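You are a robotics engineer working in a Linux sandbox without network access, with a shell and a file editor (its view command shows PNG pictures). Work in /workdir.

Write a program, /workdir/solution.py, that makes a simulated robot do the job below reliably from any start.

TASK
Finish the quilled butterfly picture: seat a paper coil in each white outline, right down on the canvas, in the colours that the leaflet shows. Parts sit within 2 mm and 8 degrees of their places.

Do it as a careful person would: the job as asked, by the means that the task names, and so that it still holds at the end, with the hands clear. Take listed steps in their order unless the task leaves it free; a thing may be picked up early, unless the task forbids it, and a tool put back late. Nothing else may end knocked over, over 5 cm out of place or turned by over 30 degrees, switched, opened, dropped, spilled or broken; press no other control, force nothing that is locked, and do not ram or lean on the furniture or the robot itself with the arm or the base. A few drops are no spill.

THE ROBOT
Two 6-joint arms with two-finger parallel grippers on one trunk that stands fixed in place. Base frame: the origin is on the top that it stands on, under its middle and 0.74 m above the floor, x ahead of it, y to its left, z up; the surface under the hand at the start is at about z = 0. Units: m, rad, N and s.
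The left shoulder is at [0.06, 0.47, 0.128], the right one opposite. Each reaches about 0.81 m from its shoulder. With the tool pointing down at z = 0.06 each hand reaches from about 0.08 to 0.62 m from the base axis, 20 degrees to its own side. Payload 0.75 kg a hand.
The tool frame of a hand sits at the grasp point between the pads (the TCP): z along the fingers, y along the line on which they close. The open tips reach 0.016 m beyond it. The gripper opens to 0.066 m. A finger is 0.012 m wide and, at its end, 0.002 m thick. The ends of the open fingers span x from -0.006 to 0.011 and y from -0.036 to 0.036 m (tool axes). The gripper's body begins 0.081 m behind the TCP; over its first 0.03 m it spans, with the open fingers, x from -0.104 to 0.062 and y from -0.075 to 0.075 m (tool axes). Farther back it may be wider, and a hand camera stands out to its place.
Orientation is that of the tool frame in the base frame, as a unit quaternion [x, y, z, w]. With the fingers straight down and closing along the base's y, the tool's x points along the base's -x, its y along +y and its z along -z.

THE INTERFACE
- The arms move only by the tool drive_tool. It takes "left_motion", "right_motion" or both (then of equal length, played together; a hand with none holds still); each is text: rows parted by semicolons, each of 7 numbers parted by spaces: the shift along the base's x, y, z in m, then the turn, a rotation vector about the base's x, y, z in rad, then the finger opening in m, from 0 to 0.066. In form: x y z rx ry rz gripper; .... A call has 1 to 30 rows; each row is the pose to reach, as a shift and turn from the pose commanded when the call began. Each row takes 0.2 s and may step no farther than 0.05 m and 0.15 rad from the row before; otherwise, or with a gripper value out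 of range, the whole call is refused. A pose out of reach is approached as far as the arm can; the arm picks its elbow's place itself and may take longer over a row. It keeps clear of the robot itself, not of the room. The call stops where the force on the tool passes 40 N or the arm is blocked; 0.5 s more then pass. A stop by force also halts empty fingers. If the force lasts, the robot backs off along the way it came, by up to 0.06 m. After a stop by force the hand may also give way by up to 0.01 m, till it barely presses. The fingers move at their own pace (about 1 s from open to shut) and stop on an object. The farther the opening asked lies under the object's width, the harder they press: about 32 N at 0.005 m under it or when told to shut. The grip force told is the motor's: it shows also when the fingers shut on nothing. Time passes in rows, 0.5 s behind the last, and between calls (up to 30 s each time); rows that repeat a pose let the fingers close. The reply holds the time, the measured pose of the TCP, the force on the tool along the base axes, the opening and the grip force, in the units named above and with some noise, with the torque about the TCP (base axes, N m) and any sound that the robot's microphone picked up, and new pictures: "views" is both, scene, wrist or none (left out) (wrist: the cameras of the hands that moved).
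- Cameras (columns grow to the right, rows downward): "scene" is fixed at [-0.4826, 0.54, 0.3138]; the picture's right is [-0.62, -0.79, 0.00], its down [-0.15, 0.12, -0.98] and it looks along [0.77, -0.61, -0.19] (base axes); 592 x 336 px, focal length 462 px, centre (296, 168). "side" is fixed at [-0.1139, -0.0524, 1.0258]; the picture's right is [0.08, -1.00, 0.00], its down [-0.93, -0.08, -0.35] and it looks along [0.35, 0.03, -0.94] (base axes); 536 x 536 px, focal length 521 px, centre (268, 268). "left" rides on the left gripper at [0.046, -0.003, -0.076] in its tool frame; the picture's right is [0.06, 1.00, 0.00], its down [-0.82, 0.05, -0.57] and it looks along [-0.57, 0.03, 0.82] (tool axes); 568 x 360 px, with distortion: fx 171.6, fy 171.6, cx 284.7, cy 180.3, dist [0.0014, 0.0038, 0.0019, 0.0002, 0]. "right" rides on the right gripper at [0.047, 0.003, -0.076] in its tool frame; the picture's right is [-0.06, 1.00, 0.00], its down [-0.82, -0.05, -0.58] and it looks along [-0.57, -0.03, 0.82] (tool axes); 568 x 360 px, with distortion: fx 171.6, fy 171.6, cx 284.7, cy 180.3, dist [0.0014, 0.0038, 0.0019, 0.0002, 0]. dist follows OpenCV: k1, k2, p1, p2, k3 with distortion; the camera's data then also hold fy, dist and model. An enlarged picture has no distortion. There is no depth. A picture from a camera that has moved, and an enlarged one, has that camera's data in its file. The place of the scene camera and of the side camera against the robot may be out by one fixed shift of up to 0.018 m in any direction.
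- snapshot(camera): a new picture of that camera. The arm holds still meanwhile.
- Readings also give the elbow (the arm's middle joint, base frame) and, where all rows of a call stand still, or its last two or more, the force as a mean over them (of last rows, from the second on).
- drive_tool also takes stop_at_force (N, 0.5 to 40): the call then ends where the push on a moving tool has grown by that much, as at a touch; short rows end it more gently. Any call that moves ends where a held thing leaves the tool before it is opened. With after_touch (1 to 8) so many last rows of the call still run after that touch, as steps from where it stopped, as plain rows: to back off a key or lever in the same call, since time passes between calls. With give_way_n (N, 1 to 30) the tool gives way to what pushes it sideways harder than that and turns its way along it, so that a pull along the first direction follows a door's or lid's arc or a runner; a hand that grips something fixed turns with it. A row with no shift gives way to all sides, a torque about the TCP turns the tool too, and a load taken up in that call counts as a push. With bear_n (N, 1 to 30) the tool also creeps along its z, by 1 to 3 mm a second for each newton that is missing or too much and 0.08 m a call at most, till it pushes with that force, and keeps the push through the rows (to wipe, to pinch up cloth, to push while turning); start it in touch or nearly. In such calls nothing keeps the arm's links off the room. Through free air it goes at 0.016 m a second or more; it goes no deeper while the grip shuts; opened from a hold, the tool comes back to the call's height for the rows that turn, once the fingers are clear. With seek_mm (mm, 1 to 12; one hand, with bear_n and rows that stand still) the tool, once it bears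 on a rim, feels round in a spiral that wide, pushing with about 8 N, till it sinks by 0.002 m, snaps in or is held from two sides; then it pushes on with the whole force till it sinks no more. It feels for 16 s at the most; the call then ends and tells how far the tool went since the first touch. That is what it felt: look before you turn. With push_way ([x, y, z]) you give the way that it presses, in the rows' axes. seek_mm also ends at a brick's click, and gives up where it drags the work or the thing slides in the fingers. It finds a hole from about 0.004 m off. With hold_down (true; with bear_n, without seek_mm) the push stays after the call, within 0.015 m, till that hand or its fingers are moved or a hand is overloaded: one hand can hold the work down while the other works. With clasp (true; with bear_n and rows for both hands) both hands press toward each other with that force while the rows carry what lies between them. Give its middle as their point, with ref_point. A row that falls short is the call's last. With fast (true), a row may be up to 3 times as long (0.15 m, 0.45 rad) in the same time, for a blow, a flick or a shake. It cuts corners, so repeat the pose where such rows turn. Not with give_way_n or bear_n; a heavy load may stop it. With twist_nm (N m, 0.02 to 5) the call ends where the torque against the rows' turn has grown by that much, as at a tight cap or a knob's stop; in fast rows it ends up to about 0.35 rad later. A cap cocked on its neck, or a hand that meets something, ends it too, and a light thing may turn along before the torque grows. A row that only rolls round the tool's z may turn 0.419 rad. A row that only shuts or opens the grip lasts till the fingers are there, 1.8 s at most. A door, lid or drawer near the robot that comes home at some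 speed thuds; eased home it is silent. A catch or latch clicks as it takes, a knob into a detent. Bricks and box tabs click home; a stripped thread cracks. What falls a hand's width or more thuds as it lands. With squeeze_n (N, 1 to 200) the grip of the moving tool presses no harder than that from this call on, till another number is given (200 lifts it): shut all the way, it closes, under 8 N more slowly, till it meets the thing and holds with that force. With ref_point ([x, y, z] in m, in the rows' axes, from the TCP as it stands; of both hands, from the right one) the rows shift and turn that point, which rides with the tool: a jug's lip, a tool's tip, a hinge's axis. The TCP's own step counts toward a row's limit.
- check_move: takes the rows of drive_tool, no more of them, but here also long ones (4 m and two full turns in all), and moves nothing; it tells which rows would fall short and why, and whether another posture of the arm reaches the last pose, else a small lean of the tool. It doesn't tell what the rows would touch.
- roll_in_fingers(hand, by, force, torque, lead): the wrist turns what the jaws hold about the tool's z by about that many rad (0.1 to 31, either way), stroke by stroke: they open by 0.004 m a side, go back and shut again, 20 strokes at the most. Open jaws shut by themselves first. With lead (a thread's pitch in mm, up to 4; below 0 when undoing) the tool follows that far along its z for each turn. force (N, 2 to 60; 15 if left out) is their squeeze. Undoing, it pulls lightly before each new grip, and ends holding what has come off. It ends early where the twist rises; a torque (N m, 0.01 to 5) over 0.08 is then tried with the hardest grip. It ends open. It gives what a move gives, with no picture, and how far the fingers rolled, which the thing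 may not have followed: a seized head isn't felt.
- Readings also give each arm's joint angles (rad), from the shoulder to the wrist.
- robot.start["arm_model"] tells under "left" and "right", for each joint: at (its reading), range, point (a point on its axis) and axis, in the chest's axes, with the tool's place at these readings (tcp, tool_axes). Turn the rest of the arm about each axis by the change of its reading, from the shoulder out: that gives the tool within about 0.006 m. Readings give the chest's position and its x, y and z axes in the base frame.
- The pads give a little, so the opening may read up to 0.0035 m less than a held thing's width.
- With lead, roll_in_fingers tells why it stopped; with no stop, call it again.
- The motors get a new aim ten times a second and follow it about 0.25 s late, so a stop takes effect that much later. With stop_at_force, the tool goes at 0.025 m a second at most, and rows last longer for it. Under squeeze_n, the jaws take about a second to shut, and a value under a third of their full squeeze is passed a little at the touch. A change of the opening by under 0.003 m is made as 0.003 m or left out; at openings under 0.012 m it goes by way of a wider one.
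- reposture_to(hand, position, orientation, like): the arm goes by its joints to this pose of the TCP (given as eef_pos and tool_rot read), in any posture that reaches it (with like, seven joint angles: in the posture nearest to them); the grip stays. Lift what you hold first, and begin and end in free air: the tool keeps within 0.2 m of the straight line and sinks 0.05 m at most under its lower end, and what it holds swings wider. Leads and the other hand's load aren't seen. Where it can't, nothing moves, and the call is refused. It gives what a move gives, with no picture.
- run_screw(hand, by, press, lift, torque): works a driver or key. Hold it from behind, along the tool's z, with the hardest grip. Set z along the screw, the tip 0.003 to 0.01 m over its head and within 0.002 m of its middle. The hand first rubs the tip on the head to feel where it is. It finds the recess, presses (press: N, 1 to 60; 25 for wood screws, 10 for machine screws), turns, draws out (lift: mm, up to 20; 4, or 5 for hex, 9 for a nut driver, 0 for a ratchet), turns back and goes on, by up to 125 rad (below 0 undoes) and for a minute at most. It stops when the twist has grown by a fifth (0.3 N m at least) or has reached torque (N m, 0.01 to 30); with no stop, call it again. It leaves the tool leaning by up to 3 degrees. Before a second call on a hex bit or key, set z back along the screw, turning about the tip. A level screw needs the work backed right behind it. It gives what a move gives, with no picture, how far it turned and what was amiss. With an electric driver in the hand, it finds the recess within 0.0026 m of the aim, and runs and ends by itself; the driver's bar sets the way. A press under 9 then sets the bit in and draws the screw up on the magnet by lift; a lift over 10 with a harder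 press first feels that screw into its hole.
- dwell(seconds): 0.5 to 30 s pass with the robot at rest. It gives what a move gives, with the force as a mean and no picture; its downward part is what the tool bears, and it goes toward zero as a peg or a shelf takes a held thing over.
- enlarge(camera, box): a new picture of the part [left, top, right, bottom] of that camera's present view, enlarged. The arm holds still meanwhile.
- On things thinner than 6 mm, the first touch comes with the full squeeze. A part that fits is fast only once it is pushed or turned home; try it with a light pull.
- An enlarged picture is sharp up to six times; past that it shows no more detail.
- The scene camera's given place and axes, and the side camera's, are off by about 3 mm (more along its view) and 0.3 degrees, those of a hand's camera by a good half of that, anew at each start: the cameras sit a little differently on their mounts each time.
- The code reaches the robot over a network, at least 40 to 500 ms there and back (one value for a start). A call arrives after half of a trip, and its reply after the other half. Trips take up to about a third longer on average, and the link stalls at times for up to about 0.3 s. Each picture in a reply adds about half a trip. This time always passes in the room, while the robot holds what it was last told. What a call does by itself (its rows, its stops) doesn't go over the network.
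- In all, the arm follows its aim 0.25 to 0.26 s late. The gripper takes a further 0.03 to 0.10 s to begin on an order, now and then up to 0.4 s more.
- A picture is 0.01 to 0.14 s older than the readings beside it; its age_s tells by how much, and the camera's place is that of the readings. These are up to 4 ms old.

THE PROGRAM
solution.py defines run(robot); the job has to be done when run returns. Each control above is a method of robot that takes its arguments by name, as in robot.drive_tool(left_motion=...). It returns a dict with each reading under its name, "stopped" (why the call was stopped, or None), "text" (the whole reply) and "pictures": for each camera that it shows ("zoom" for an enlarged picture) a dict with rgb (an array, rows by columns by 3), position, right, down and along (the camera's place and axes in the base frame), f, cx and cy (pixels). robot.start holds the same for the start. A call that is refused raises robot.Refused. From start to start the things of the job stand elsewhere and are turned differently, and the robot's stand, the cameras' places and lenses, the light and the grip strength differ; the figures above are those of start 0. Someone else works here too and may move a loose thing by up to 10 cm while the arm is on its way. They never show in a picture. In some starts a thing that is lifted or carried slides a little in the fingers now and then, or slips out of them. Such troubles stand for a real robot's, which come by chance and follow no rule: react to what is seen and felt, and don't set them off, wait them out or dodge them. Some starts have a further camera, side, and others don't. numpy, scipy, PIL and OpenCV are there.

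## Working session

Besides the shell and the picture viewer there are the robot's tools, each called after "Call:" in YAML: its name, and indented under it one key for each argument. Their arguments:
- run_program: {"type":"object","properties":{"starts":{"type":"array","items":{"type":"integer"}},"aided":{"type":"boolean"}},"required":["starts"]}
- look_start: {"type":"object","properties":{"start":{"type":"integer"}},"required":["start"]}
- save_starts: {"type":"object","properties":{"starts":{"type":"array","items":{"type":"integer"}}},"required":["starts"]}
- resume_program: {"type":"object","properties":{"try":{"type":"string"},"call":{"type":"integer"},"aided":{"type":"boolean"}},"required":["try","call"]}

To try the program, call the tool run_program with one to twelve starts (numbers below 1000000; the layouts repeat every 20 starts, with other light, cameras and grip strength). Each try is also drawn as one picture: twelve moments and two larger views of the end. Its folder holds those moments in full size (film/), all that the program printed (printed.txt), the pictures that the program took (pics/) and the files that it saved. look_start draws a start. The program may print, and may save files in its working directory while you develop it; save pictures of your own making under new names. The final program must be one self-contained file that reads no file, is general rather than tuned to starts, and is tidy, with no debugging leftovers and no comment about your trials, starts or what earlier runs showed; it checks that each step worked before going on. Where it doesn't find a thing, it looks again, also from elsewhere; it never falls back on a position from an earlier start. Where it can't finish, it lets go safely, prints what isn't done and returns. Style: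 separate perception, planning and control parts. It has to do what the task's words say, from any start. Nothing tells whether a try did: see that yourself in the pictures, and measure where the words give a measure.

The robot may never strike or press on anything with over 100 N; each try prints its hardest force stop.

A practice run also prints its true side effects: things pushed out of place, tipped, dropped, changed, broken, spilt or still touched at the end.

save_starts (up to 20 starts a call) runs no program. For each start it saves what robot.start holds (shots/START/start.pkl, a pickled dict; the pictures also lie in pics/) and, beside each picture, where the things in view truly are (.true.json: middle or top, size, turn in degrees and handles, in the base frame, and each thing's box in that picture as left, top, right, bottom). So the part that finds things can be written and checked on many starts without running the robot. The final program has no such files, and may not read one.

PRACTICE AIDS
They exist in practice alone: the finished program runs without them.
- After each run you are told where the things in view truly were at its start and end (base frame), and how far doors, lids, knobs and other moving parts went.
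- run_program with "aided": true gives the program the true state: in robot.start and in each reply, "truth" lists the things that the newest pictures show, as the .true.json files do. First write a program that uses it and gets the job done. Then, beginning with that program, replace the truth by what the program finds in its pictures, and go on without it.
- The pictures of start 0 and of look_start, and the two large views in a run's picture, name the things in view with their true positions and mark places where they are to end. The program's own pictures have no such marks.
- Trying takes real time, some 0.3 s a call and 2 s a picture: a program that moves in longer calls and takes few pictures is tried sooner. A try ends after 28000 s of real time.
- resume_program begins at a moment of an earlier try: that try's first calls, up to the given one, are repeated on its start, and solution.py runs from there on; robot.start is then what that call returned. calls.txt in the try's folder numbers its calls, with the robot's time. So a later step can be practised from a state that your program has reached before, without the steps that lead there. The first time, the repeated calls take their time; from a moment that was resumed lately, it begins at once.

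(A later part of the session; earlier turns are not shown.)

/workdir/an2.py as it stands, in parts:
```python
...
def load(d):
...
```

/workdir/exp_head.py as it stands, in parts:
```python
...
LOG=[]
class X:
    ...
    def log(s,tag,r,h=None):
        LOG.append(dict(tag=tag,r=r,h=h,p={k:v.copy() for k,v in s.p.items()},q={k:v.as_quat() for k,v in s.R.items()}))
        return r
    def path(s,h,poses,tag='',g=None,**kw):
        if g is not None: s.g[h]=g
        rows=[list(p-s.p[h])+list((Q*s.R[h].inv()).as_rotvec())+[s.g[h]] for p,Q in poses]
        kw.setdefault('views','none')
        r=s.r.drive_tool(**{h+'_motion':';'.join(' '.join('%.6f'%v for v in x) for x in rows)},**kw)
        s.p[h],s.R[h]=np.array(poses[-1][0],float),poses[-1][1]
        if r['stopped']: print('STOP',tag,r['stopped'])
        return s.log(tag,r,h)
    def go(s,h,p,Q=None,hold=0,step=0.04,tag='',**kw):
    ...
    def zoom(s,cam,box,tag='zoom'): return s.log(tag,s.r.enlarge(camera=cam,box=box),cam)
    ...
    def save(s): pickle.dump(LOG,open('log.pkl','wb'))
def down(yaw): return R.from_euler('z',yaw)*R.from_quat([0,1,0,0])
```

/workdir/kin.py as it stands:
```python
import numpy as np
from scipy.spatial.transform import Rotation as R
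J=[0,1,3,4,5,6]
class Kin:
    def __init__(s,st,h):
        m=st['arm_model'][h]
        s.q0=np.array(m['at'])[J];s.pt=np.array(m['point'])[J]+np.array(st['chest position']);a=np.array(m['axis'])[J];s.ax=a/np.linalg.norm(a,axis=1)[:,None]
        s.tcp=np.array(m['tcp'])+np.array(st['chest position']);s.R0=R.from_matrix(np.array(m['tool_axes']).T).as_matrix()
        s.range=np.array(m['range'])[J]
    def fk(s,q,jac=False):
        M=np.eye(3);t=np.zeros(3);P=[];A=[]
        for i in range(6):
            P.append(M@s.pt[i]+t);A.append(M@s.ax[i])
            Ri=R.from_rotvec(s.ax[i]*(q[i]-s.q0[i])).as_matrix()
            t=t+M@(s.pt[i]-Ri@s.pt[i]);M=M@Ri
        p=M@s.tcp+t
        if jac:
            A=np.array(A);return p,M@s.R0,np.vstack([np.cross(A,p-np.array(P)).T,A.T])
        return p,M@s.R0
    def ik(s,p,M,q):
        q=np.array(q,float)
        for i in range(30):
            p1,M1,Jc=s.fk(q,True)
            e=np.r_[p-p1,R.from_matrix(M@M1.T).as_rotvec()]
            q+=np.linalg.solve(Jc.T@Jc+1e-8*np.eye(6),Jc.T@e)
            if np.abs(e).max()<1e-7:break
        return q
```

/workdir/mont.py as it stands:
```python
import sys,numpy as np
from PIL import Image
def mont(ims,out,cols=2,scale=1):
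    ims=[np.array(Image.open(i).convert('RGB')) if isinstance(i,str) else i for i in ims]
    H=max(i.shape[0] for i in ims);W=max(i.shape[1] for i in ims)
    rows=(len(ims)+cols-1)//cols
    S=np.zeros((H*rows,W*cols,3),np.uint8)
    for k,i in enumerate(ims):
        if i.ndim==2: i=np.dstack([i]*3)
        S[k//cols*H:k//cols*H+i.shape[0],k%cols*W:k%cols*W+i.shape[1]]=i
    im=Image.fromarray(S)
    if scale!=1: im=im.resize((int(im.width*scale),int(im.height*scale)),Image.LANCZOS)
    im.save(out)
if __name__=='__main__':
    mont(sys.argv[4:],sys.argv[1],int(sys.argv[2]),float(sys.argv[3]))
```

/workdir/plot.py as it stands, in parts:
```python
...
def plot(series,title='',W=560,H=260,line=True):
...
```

View /workdir/v/a.png

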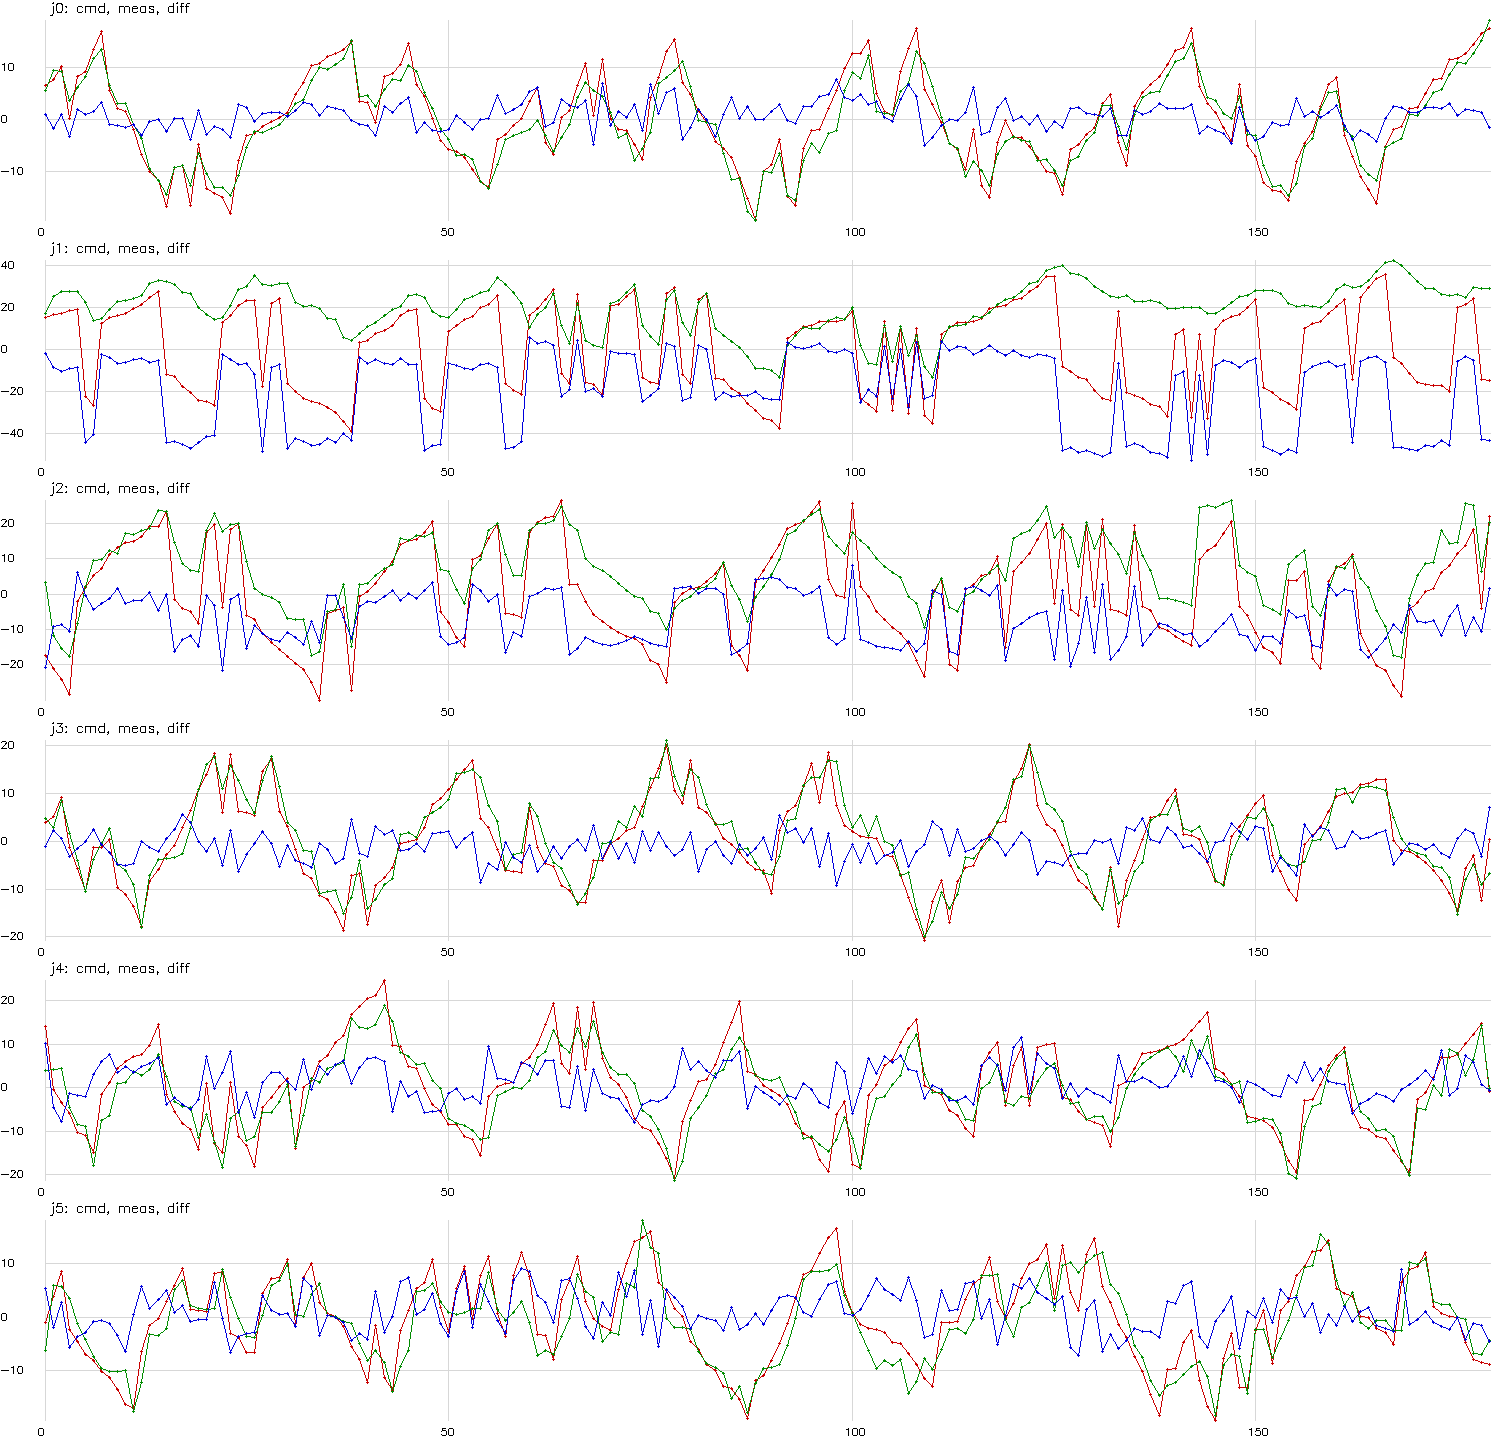

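```bash
cd /workdir; (cat exp_head.py kin.py; cat <<'E'
def run(robot):
    x=X(robot);rng=np.random.default_rng(1)
    band=np.array([2,20,7.5,2.5,4,3])*1e-3;bias=np.array([0,-26,-6.5,0,1,0])*1e-3
    try:
        for h,sg in(('left',1),('right',-1)):
            p=[0.22,0.3*sg,0.22]
            r=robot.reposture_to(hand=h,position=p,orientation=[0,1,0,0])
            x.p[h]=np.array(p);x.R[h]=down(0)
        h='left';K=Kin(robot.start,h);p=(0.25,0.02,0.08)
        r=x.go(h,p,down(0),tag='go')
        def meas(r): return K.ik(np.array(r[h+'_eef_pos']),R.from_quat(r[h+'_tool_rot']).as_matrix(),np.array(r[h+'_joint angles'])[J])
        def cmd(q,tag):
            pc,Mc=K.fk(q);r=x.path(h,[(pc,R.from_matrix(Mc))],tag);LOG[-1]['qc']=q;return r
        for j,st in((0,.3e-3),(4,.6e-3),(3,.6e-3),(2,.4e-3),(1,.3e-3)):
            e=np.eye(6)[j]
            for u in(1,-1):
                q=meas(r)
                for i in range(30): r=cmd(q+bias+e*u*(band[j]*.8+st*i),f'j{j}')
        q=meas(r)
        for i in range(20): r=cmd(q+bias,'still')
    finally: x.save()
E
) > solution.py
cat > an4.py <<'E'
import pickle,sys,numpy as np,glob
from kin import *;from plot import plot;from mont import mont
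L=pickle.load(open(sys.argv[1]+'/log.pkl','rb'));h='left';K=Kin(L[0]['r'],h);ims=[]
for tag,j in(('j0',0),('j4',4),('j3',3),('j2',2),('j1',1),('still',0)):
    E=[e for e in L if e['tag']==tag];P=np.array([e['r'][h+'_eef_pos'] for e in E]);C=np.array([e['qc'] for e in E]);n=np.arange(len(E))
    Jc=K.fk(C[0],True)[2][:3,j];l=np.linalg.norm(Jc);a=Jc/l;b=np.cross(a,[0,0,1] if j in(0,3,4) else [1,0,0]);b/=np.linalg.norm(b);c=np.cross(a,b)
    D=(P-P[0])*1e3
    ims.append(plot([(n,D@a),(n,D@b),(n,D@c),(n,np.clip((C[:,j]-C[0,j])*l*1e3,-8,8))],f'{tag} along, other, other, cmd',W=780,H=330))
mont(ims,'v/a.png',2)
E
```

```text
(no output)
```

Call:
run_program:
  starts: [0]

```text
start 0: the program ran to its end; ended at 285 s after 323 calls; force stops 0; side effects: none; picture: runs/007_start0/film.png
truly, at the start (base frame, m): round coil middle [0.237, 0.167, 0.008], turned 118.0 degrees; petal coil middle [0.256, 0.286, 0.008], turned 100.0 degrees; petal coil middle [0.184, 0.288, 0.008], turned -119.0 degrees; petal coil middle [0.047, -0.233, 0.008], turned -14.0 degrees; petal coil middle [0.186, 0.165, 0.008], turned 78.0 degrees; petal coil middle [0.206, -0.303, 0.008], turned 108.0 degrees; petal coil middle [0.246, 0.226, 0.008], turned 13.0 degrees; leaf coil middle [0.321, -0.228, 0.008], turned 139.0 degrees; leaf coil middle [0.421, -0.365, 0.008], turned -98.0 degrees; wing coil middle [0.148, -0.245, 0.008], turned 134.0 degrees; wing coil middle [0.135, -0.35, 0.008], turned 63.0 degrees; leaflet middle [0.531, -0.031, 0.133], turned -86.0 degrees; outlined canvas middle [0.23, -0.03, 0.011], turned -90.0 degrees; dye tub middle [0.66, 0.27, 0.027], turned -105.0 degrees
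truly, at the end (base frame, m): round coil middle [0.237, 0.167, 0.008], turned 118.0 degrees; petal coil middle [0.256, 0.286, 0.008], turned 100.0 degrees; petal coil middle [0.184, 0.288, 0.008], turned -119.0 degrees; petal coil middle [0.047, -0.233, 0.008], turned -14.0 degrees; petal coil middle [0.186, 0.165, 0.008], turned 78.0 degrees; petal coil middle [0.206, -0.303, 0.008], turned 108.0 degrees; petal coil middle [0.246, 0.226, 0.008], turned 13.0 degrees; leaf coil middle [0.321, -0.228, 0.008], turned 139.0 degrees; leaf coil middle [0.421, -0.365, 0.008], turned -98.0 degrees; wing coil middle [0.148, -0.245, 0.008], turned 134.0 degrees; wing coil middle [0.135, -0.35, 0.008], turned 63.0 degrees; outlined canvas middle [0.23, -0.03, 0.011], turned -90.0 degrees; leaflet middle [0.531, -0.031, 0.133], turned -86.0 degrees
```

```bash
cd /workdir; python3 an4.py runs/007_start0
```

```text
(no output)
```

View /workdir/v/a.png

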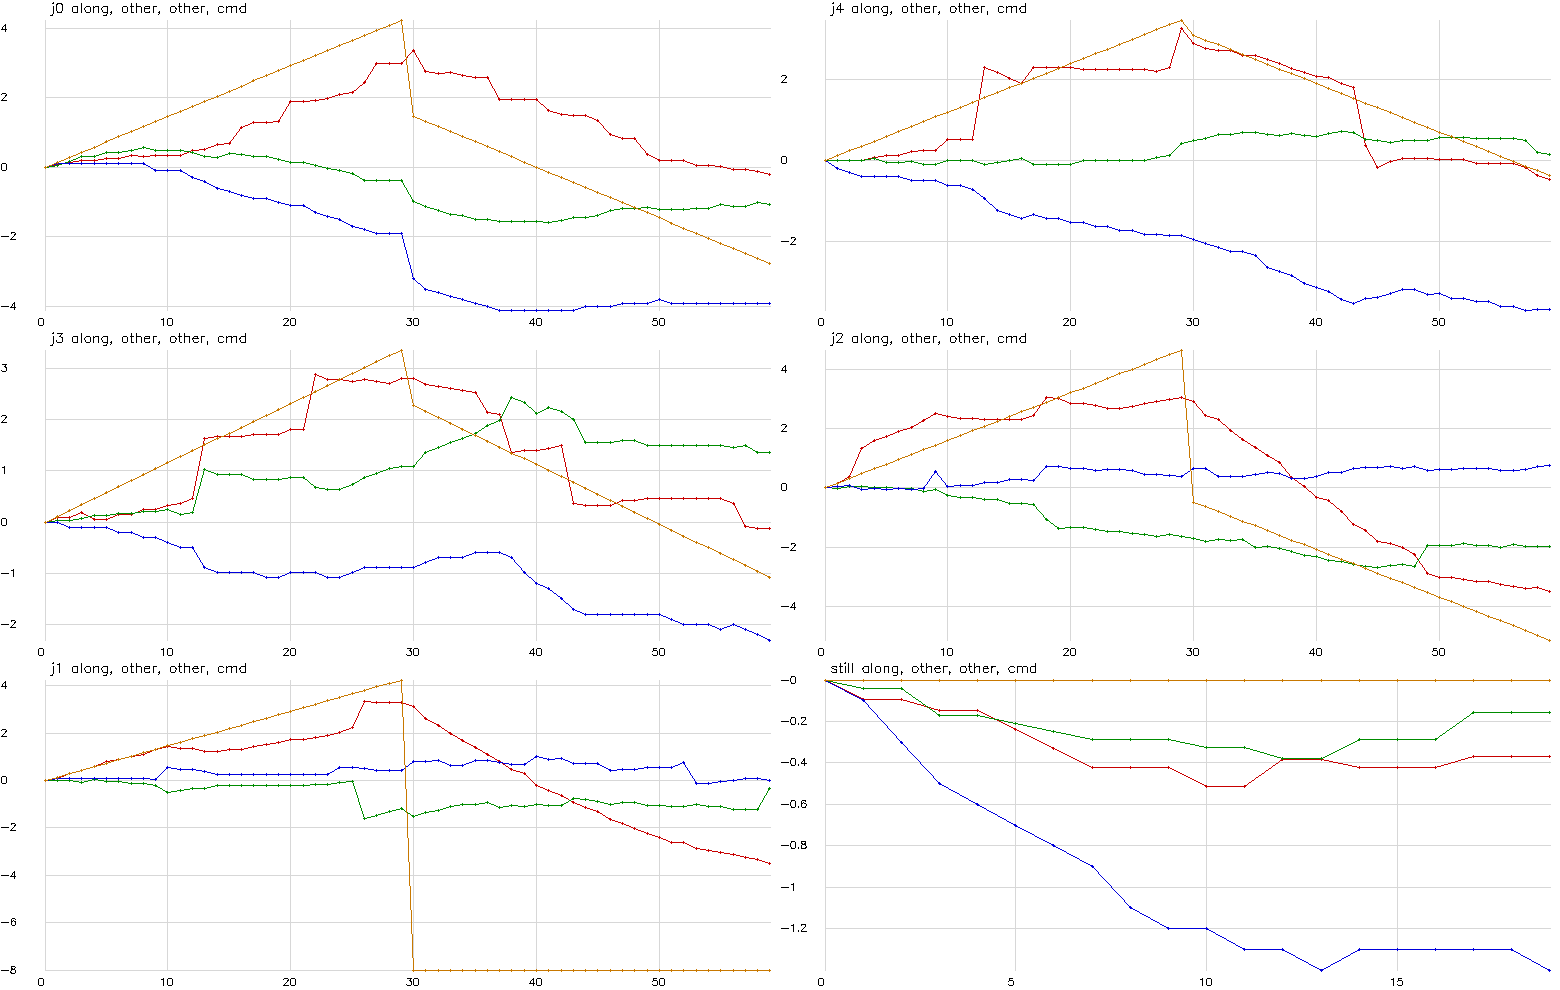

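```bash
cd /workdir; cat > an5.py <<'E'
import pickle,sys,numpy as np,glob
from kin import *;from plot import plot;from mont import mont
L=pickle.load(open(sys.argv[1]+'/log.pkl','rb'));h='left';K=Kin(L[0]['r'],h);ims=[]
for tag,j in(('j0',0),('j4',4),('j3',3),('j1',1)):
    E=[e for e in L if e['tag']==tag];C=np.array([e['qc'] for e in E]);n=np.arange(len(E))
    Q=np.array([e['r'][h+'_joint angles'] for e in E])[:,J]
    F=np.array([e['r'][h+'_force'] for e in E]);T=np.array([e['r'][h+'_ft_torque'] for e in E])
    ims.append(plot([(n,(Q[:,k]-Q[0,k])*1e3) for k in range(6)],f'{tag} joints r g b o m c',W=520,H=300))
    ims.append(plot([(n,F[:,k]) for k in range(3)],f'{tag} force',W=520,H=300))
    ims.append(plot([(n,T[:,k]) for k in range(3)],f'{tag} torque',W=520,H=300))
mont(ims,'v/a.png',3)
E
python3 an5.py runs/007_start0
```

```text
(no output)
```

View /workdir/v/a.png

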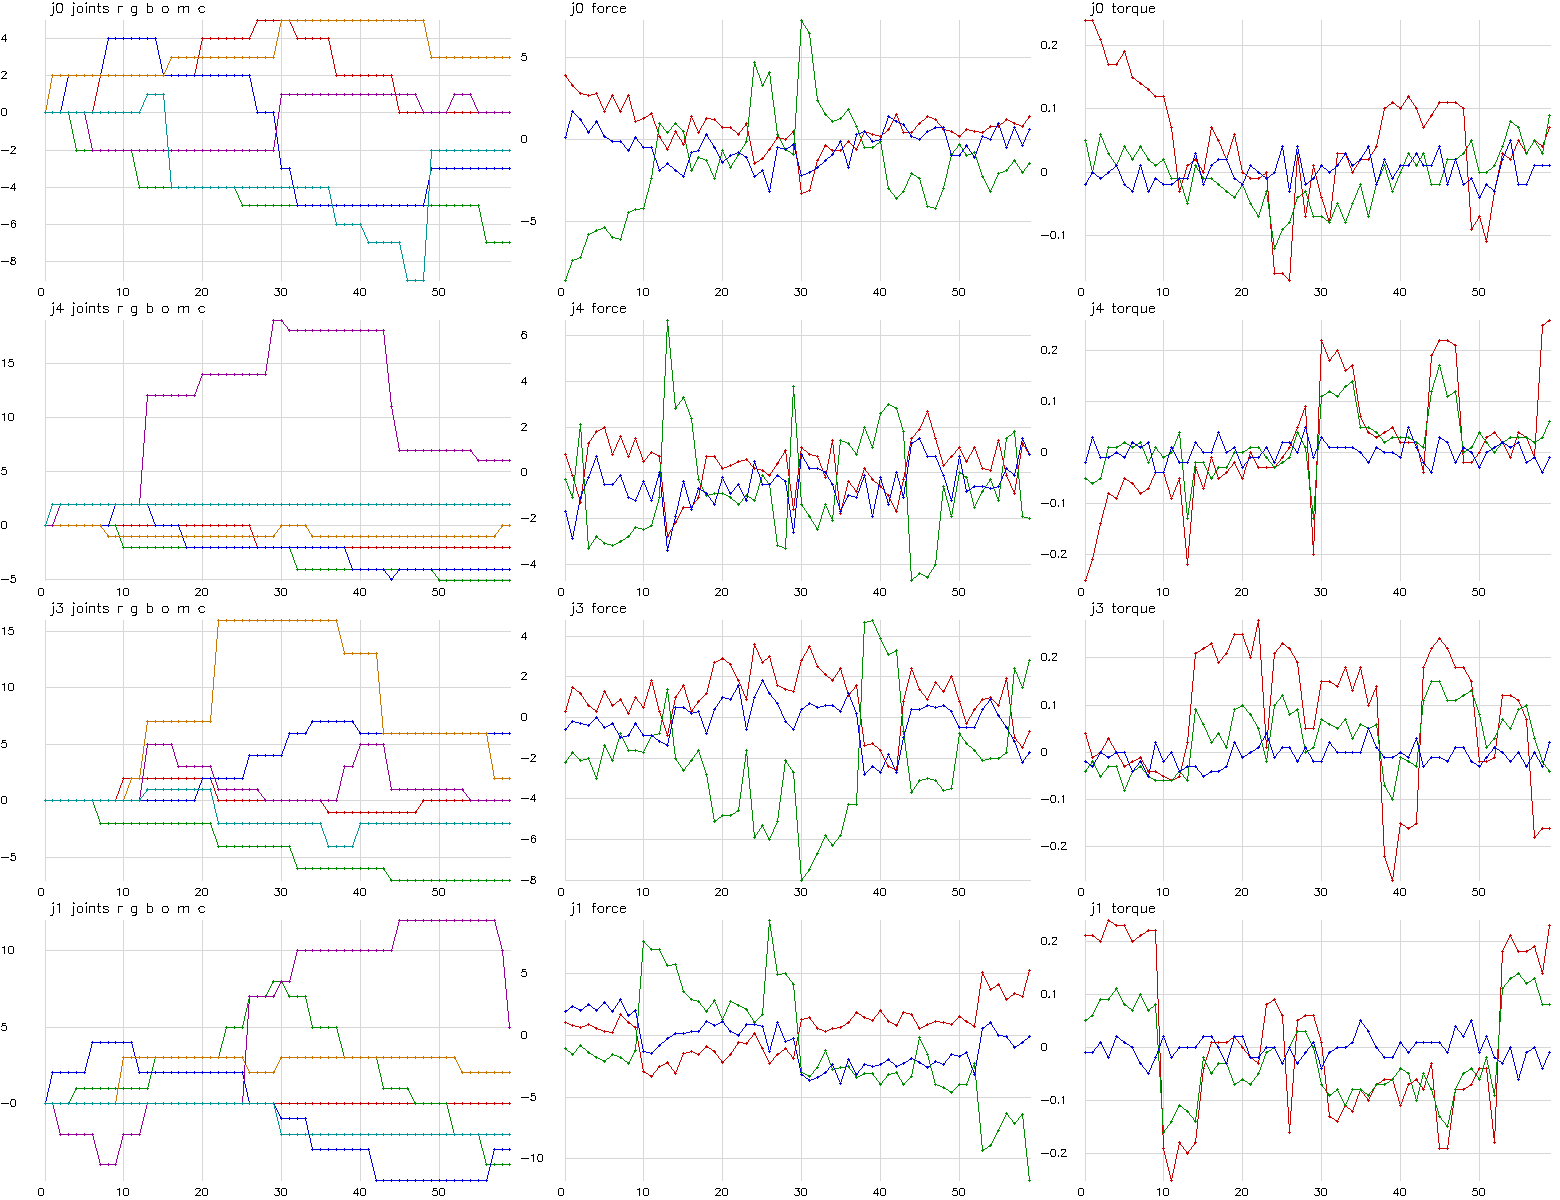

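```bash
cd /workdir; (cat exp_head.py kin.py; cat <<'E'
def run(robot):
    x=X(robot);rng=np.random.default_rng(1)
    band=np.array([2,20,7.5,2.5,4,3])*1e-3;bias=np.array([0,-26,-6.5,0,1,0])*1e-3
    try:
        for h,sg in(('left',1),('right',-1)):
            p=[0.22,0.3*sg,0.22]
            r=robot.reposture_to(hand=h,position=p,orientation=[0,1,0,0])
            x.p[h]=np.array(p);x.R[h]=down(0)
        h='left';K=Kin(robot.start,h);p=(0.25,0.02,0.065)
        r=x.go(h,p,down(0),tag='go')
        def meas(r): return K.ik(np.array(r[h+'_eef_pos']),R.from_quat(r[h+'_tool_rot']).as_matrix(),np.array(r[h+'_joint angles'])[J])
        def pose(q):
            pc,Mc=K.fk(q);return pc,R.from_matrix(Mc)
        def A(q,tag):
            r=x.path(h,[pose(q+np.array([0,.01,0,0,0,0])),pose(q)],tag);LOG[-1]['qc']=q;return r
        def B(q,tag):
            r=x.path(h,[pose(q+np.array([0,.01,0,0,0,0])),pose(q)],tag,fast=True);LOG[-1]['qc']=q;return r
        def C(q,tag):
            p,Q=pose(q)
            r=robot.reposture_to(hand=h,position=list(p),orientation=list(Q.as_quat()),like=list(np.insert(q,2,0)))
            x.p[h]=p;x.R[h]=Q;x.log(tag,r,h);LOG[-1]['qc']=q;return r
        for name,f in(('A',A),('B',B),('C',C)):
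          for j,st in((4,.8e-3),(3,.8e-3)):
            e=np.eye(6)[j]
            q=meas(r)
            for i in range(24): r=f(q+bias+e*(band[j]*.8+st*i)*(1 if name!='B' else -1),f'{name}{j}')
    finally: x.save()
E
) > solution.py
cat > an4.py <<'E'
import pickle,sys,numpy as np,glob
from kin import *;from plot import plot;from mont import mont
L=pickle.load(open(sys.argv[1]+'/log.pkl','rb'));h='left';K=Kin(L[0]['r'],h);ims=[]
for tag in 'A4 A3 B4 B3 C4 C3'.split():
    j=int(tag[1]);E=[e for e in L if e['tag']==tag]
    if not E: continue
    P=np.array([e['r'][h+'_eef_pos'] for e in E]);C=np.array([e['qc'] for e in E]);n=np.arange(len(E))
    Jc=K.fk(C[0],True)[2][:3,j];l=np.linalg.norm(Jc);a=Jc/l;b=np.cross(a,[0,0,1] if j in(0,3,4) else [1,0,0]);b/=np.linalg.norm(b);c=np.cross(a,b)
    D=(P-P[0])*1e3;Q=np.array([e['r'][h+'_joint angles'] for e in E])[:,J];print(tag,np.diff([e['r']['time'] for e in E]).mean())
    ims.append(plot([(n,D@a),(n,D@b),(n,D@c),(n,np.clip((C[:,j]-C[0,j])*l*1e3,-8,8))],f'{tag} along, other, other, cmd',W=390,H=280))
    ims.append(plot([(n,(Q[:,k]-Q[0,k])*1e3) for k in range(6)],f'{tag} joints r g b o m c',W=390,H=280))
mont(ims,'v/a.png',4)
E
```

```text
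(no output)
```

Call:
run_program:
  starts: [0]

```text
start 0: the program ran to its end; ended at 152 s after 147 calls; force stops 0; side effects: none; picture: runs/008_start0/film.png
truly, at the start (base frame, m): round coil middle [0.237, 0.167, 0.008], turned 118.0 degrees; petal coil middle [0.256, 0.286, 0.008], turned 100.0 degrees; petal coil middle [0.184, 0.288, 0.008], turned -119.0 degrees; petal coil middle [0.047, -0.233, 0.008], turned -14.0 degrees; petal coil middle [0.186, 0.165, 0.008], turned 78.0 degrees; petal coil middle [0.206, -0.303, 0.008], turned 108.0 degrees; petal coil middle [0.246, 0.226, 0.008], turned 13.0 degrees; leaf coil middle [0.321, -0.228, 0.008], turned 139.0 degrees; leaf coil middle [0.421, -0.365, 0.008], turned -98.0 degrees; wing coil middle [0.148, -0.245, 0.008], turned 134.0 degrees; wing coil middle [0.135, -0.35, 0.008], turned 63.0 degrees; leaflet middle [0.531, -0.031, 0.133], turned -86.0 degrees; outlined canvas middle [0.23, -0.03, 0.011], turned -90.0 degrees; dye tub middle [0.66, 0.27, 0.027], turned -105.0 degrees
truly, at the end (base frame, m): round coil middle [0.237, 0.167, 0.008], turned 118.0 degrees; petal coil middle [0.256, 0.286, 0.008], turned 100.0 degrees; petal coil middle [0.184, 0.288, 0.008], turned -119.0 degrees; petal coil middle [0.047, -0.233, 0.008], turned -14.0 degrees; petal coil middle [0.186, 0.165, 0.008], turned 78.0 degrees; petal coil middle [0.206, -0.303, 0.008], turned 108.0 degrees; petal coil middle [0.246, 0.226, 0.008], turned 13.0 degrees; leaf coil middle [0.321, -0.228, 0.008], turned 139.0 degrees; leaf coil middle [0.421, -0.365, 0.008], turned -98.0 degrees; wing coil middle [0.148, -0.245, 0.008], turned 134.0 degrees; wing coil middle [0.135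, -0.35, 0.008], turned 63.0 degrees; outlined canvas middle [0.23, -0.03, 0.011], turned -90.0 degrees; leaflet middle [0.531, -0.031, 0.133], turned -86.0 degrees
```

```bash
cd /workdir; python3 an4.py runs/008_start0
```

```text
A4 1.0782608695652172
A3 1.0739130434782609
B4 1.0999999999999999
B3 1.082608695652174
C4 0.8695652173913043
C3 0.8695652173913043
```

View /workdir/v/a.png

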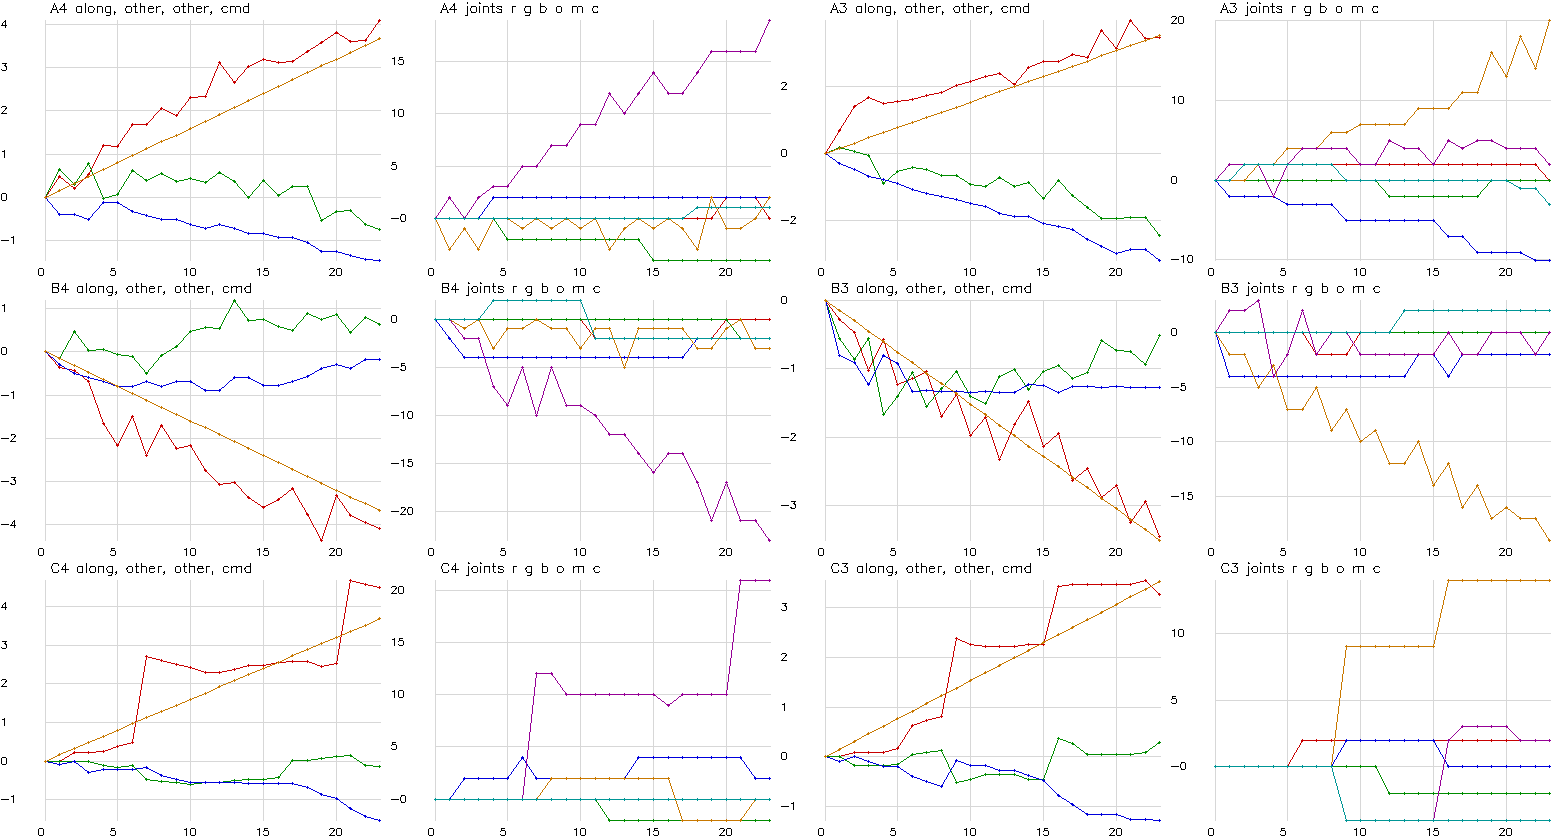

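```bash
cd /workdir
cat > reach.py <<'E'
import json,glob,numpy as np,pickle
g=np.load('g.npy')[13:].reshape(-1,3)
for s in range(20):
    T={}
    for f in glob.glob(f'shots/{s}/pics/*.true.json'):
        for t in json.load(open(f))['things']: T[(t['name'],tuple(t['centre']))]=t
    c=[t for t in T.values() if t['name']=='outlined canvas'][0]['centre'];lf=[t for t in T.values() if t['name']=='leaflet'][0]
    a=np.radians(lf['yaw']);ex=np.array([np.cos(a),np.sin(a)]);ey=np.array([-np.sin(a),np.cos(a)])
    o=[]
    for t in T.values():
        if 'coil' not in t['name']:continue
        p=np.array(t['centre'][:2]);S=np.array([.06,.47*np.sign(p[1])]);d=p-S;r=np.hypot(*d)
        ang=(t['yaw']-np.degrees(np.arctan2(d[1],d[0]))+90)%180-90
        fl=-(p-lf['centre'][:2])@ey-.0965;sl=abs((p-lf['centre'][:2])@ex)-.21
        if r>.55: o.append(f"FAR {t['name'][0]} r={r:.3f} rel={ang:.0f}")
        if r<.17: o.append(f"NEAR {t['name'][0]} r={r:.3f} rel={ang:.0f}")
        if np.hypot(*p)<.15: o.append(f"POLE {t['name'][0]} {p} yaw={t['yaw']}")
        if fl<.08 and sl<.08: o.append(f"LEAF {t['name'][0]} {fl:.3f} {sl:.3f}")
    P=np.c_[c[0]+g[:,1]*1e-3,c[1]-g[:,0]*1e-3]
    rl=np.hypot(*(P-[.06,.47]).T);rr=np.hypot(*(P-[.06,-.47]).T)
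    print(s,''.join('B' if a<.575 and b<.575 else 'L' if a<.575 else 'R' if b<.575 else '!' for a,b in zip(rl,rr)),'gap %.3f'%(-(P[1]-lf['centre'][:2])@ey-.0965),'; '.join(o))
E
python3 reach.py
```

```text
0 BBBBBBBRRBB gap 0.126 NEAR w r=0.142 rel=5
1 BBBBBBBRRBB gap 0.136 
2 BLLLBBRRRRB gap 0.143 
3 LLLLBBBRRBB gap 0.170 FAR p r=0.553 rel=-55; LEAF p 0.043 -0.057; LEAF l 0.055 -0.020
4 LLLLBBBRRBB gap 0.167 LEAF p 0.061 -0.079
5 BBBBBBBRRBB gap 0.164 POLE p [0.009 0.123] yaw=-85.0; NEAR p r=0.135 rel=-17; NEAR w r=0.134 rel=31
6 LLLLLLLLRBL gap 0.157 FAR l r=0.650 rel=63; LEAF l 0.057 -0.173
7 BBBBBBBRRBB gap 0.168 NEAR w r=0.147 rel=-82
8 RRBBBRRRRRB gap 0.172 FAR p r=0.567 rel=66; LEAF p 0.047 0.055; FAR p r=0.614 rel=-50; LEAF p 0.061 -0.052; LEAF l 0.071 -0.108; LEAF l 0.073 0.000
9 BBBBBBBRRBB gap 0.178 LEAF l 0.059 -0.045; POLE w [ 0.003 -0.133] yaw=8.0
10 LLLLBBBRRBB gap 0.087 POLE p [ 0.109 -0.033] yaw=-73.0; LEAF p 0.039 0.019; LEAF l 0.059 -0.106
11 BBBBBBBRRBB gap 0.158 LEAF l 0.050 -0.136; NEAR w r=0.170 rel=-68
12 LLLLBBBRRBB gap 0.111 LEAF p 0.079 0.049; POLE p [ 0.059 -0.073] yaw=124.0
13 LLLLLLLLRBL gap 0.165 LEAF p 0.075 -0.080; LEAF l 0.079 0.039
14 LLLLBBBRRBB gap 0.109 NEAR p r=0.162 rel=20
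15 BRBBBRRRRRB gap 0.169 
16 LLLLBBBRRBB gap 0.113 POLE p [ 0.043 -0.097] yaw=29.0; LEAF l 0.079 -0.043
17 BBLBBBBRRBB gap 0.182 LEAF p 0.022 0.078
18 LLLLLLLLRBL gap 0.112 LEAF r 0.062 0.076; LEAF p -0.098 0.067; POLE p [ 0.138 -0.024] yaw=-111.0; LEAF p 0.033 0.003
19 BBBBBBBRRBB gap 0.166 LEAF p 0.069 -0.134; LEAF l -0.022 0.049
```

```bash
cd /workdir; (cat exp_head.py kin.py; cat <<'E'
def run(robot):
    x=X(robot);T=robot.start['truth']
    def zoomat(cam,P,half,tag):
        c=robot.start['pictures'][cam];d=np.array(P)-c['position'];u=c['cx']+c['f']*(d@c['right'])/(d@c['along']);v=c['cy']+c['f']*(d@c['down'])/(d@c['along'])
        w=c['f']*half/(d@c['along']);x.zoom(cam,[int(u-w),int(v-w),int(u+w),int(v+w)],tag)
    try:
        for h,sg in(('left',1),('right',-1)):
            p=[0.22,0.3*sg,0.22]
            r=robot.reposture_to(hand=h,position=p,orientation=[0,1,0,0])
            x.p[h]=np.array(p);x.R[h]=down(0)
        h='left';P=np.array([0.25,0.25,0.1])
        a=np.arctan2(.25-.54,.25+.4826)
        for yaw in(a,a-np.pi/2):
            x.go(h,P,down(yaw));zoomat('scene',P+[0,0,.11],.15,'hand');zoomat('scene',P+[0,0,.02],.045,'hand')
        zoomat('side',P+[0,0,.11],.15,'hand')
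        for h,idx in(('left',(0,1,2)),('right',(7,9))):
          for i in idx:
            t=T[i];c=np.array(t['centre'])
            for dy,z in((0,.06),(1.5,.05),(0,.045)):
                yaw=(np.radians(t['yaw'])+np.pi+dy+(2.7 if h=='left' else 1.5))%(2*np.pi)-(2.7 if h=='left' else 1.5)
                if h=='left' and yaw>1.5: yaw-=2*np.pi
                x.go(h,[c[0]+.015*np.cos(yaw),c[1]+.015*np.sin(yaw),.08],down(yaw));x.go(h,x.p[h]*[1,1,0]+[0,0,z+.01])
                x.zoom(h,[194,20,374,134],f'coil{i}')
          x.go(h,x.p[h]+[0,0,.1])
    finally: x.save()
E
) > solution.py
```

```text
(no output)
```

Call:
run_program:
  starts: [0]
  aided: true

```text
start 0: the program ran to its end; ended at 69 s after 56 calls; force stops 0; side effects: none; picture: runs/009_start0/film.png
truly, at the start (base frame, m): round coil middle [0.237, 0.167, 0.008], turned 118.0 degrees; petal coil middle [0.256, 0.286, 0.008], turned 100.0 degrees; petal coil middle [0.184, 0.288, 0.008], turned -119.0 degrees; petal coil middle [0.047, -0.233, 0.008], turned -14.0 degrees; petal coil middle [0.186, 0.165, 0.008], turned 78.0 degrees; petal coil middle [0.206, -0.303, 0.008], turned 108.0 degrees; petal coil middle [0.246, 0.226, 0.008], turned 13.0 degrees; leaf coil middle [0.321, -0.228, 0.008], turned 139.0 degrees; leaf coil middle [0.421, -0.365, 0.008], turned -98.0 degrees; wing coil middle [0.148, -0.245, 0.008], turned 134.0 degrees; wing coil middle [0.135, -0.35, 0.008], turned 63.0 degrees; leaflet middle [0.531, -0.031, 0.133], turned -86.0 degrees; outlined canvas middle [0.23, -0.03, 0.011], turned -90.0 degrees; dye tub middle [0.66, 0.27, 0.027], turned -105.0 degrees
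truly, at the end (base frame, m): round coil middle [0.237, 0.167, 0.008], turned 118.0 degrees; petal coil middle [0.256, 0.286, 0.008], turned 100.0 degrees; petal coil middle [0.184, 0.288, 0.008], turned -119.0 degrees; petal coil middle [0.047, -0.233, 0.008], turned -14.0 degrees; petal coil middle [0.186, 0.165, 0.008], turned 78.0 degrees; petal coil middle [0.206, -0.303, 0.008], turned 108.0 degrees; petal coil middle [0.246, 0.226, 0.008], turned 13.0 degrees; leaf coil middle [0.321, -0.228, 0.008], turned 139.0 degrees; leaf coil middle [0.421, -0.365, 0.008], turned -98.0 degrees; wing coil middle [0.148, -0.245, 0.008], turned 134.0 degrees; wing coil middle [0.135, -0.35, 0.008], turned 63.0 degrees; outlined canvas middle [0.23, -0.03, 0.011], turned -90.0 degrees; leaflet middle [0.531, -0.031, 0.133], turned -86.0 degrees
```

```bash
cd /workdir; P=(runs/009_start0/pics/*zoom.png); python3 mont.py v/a.png 3 1 ${P[@]:0:5}; python3 mont.py v/b.png 3 0.85 ${P[@]:5:15}
```

```text
(no output)
```

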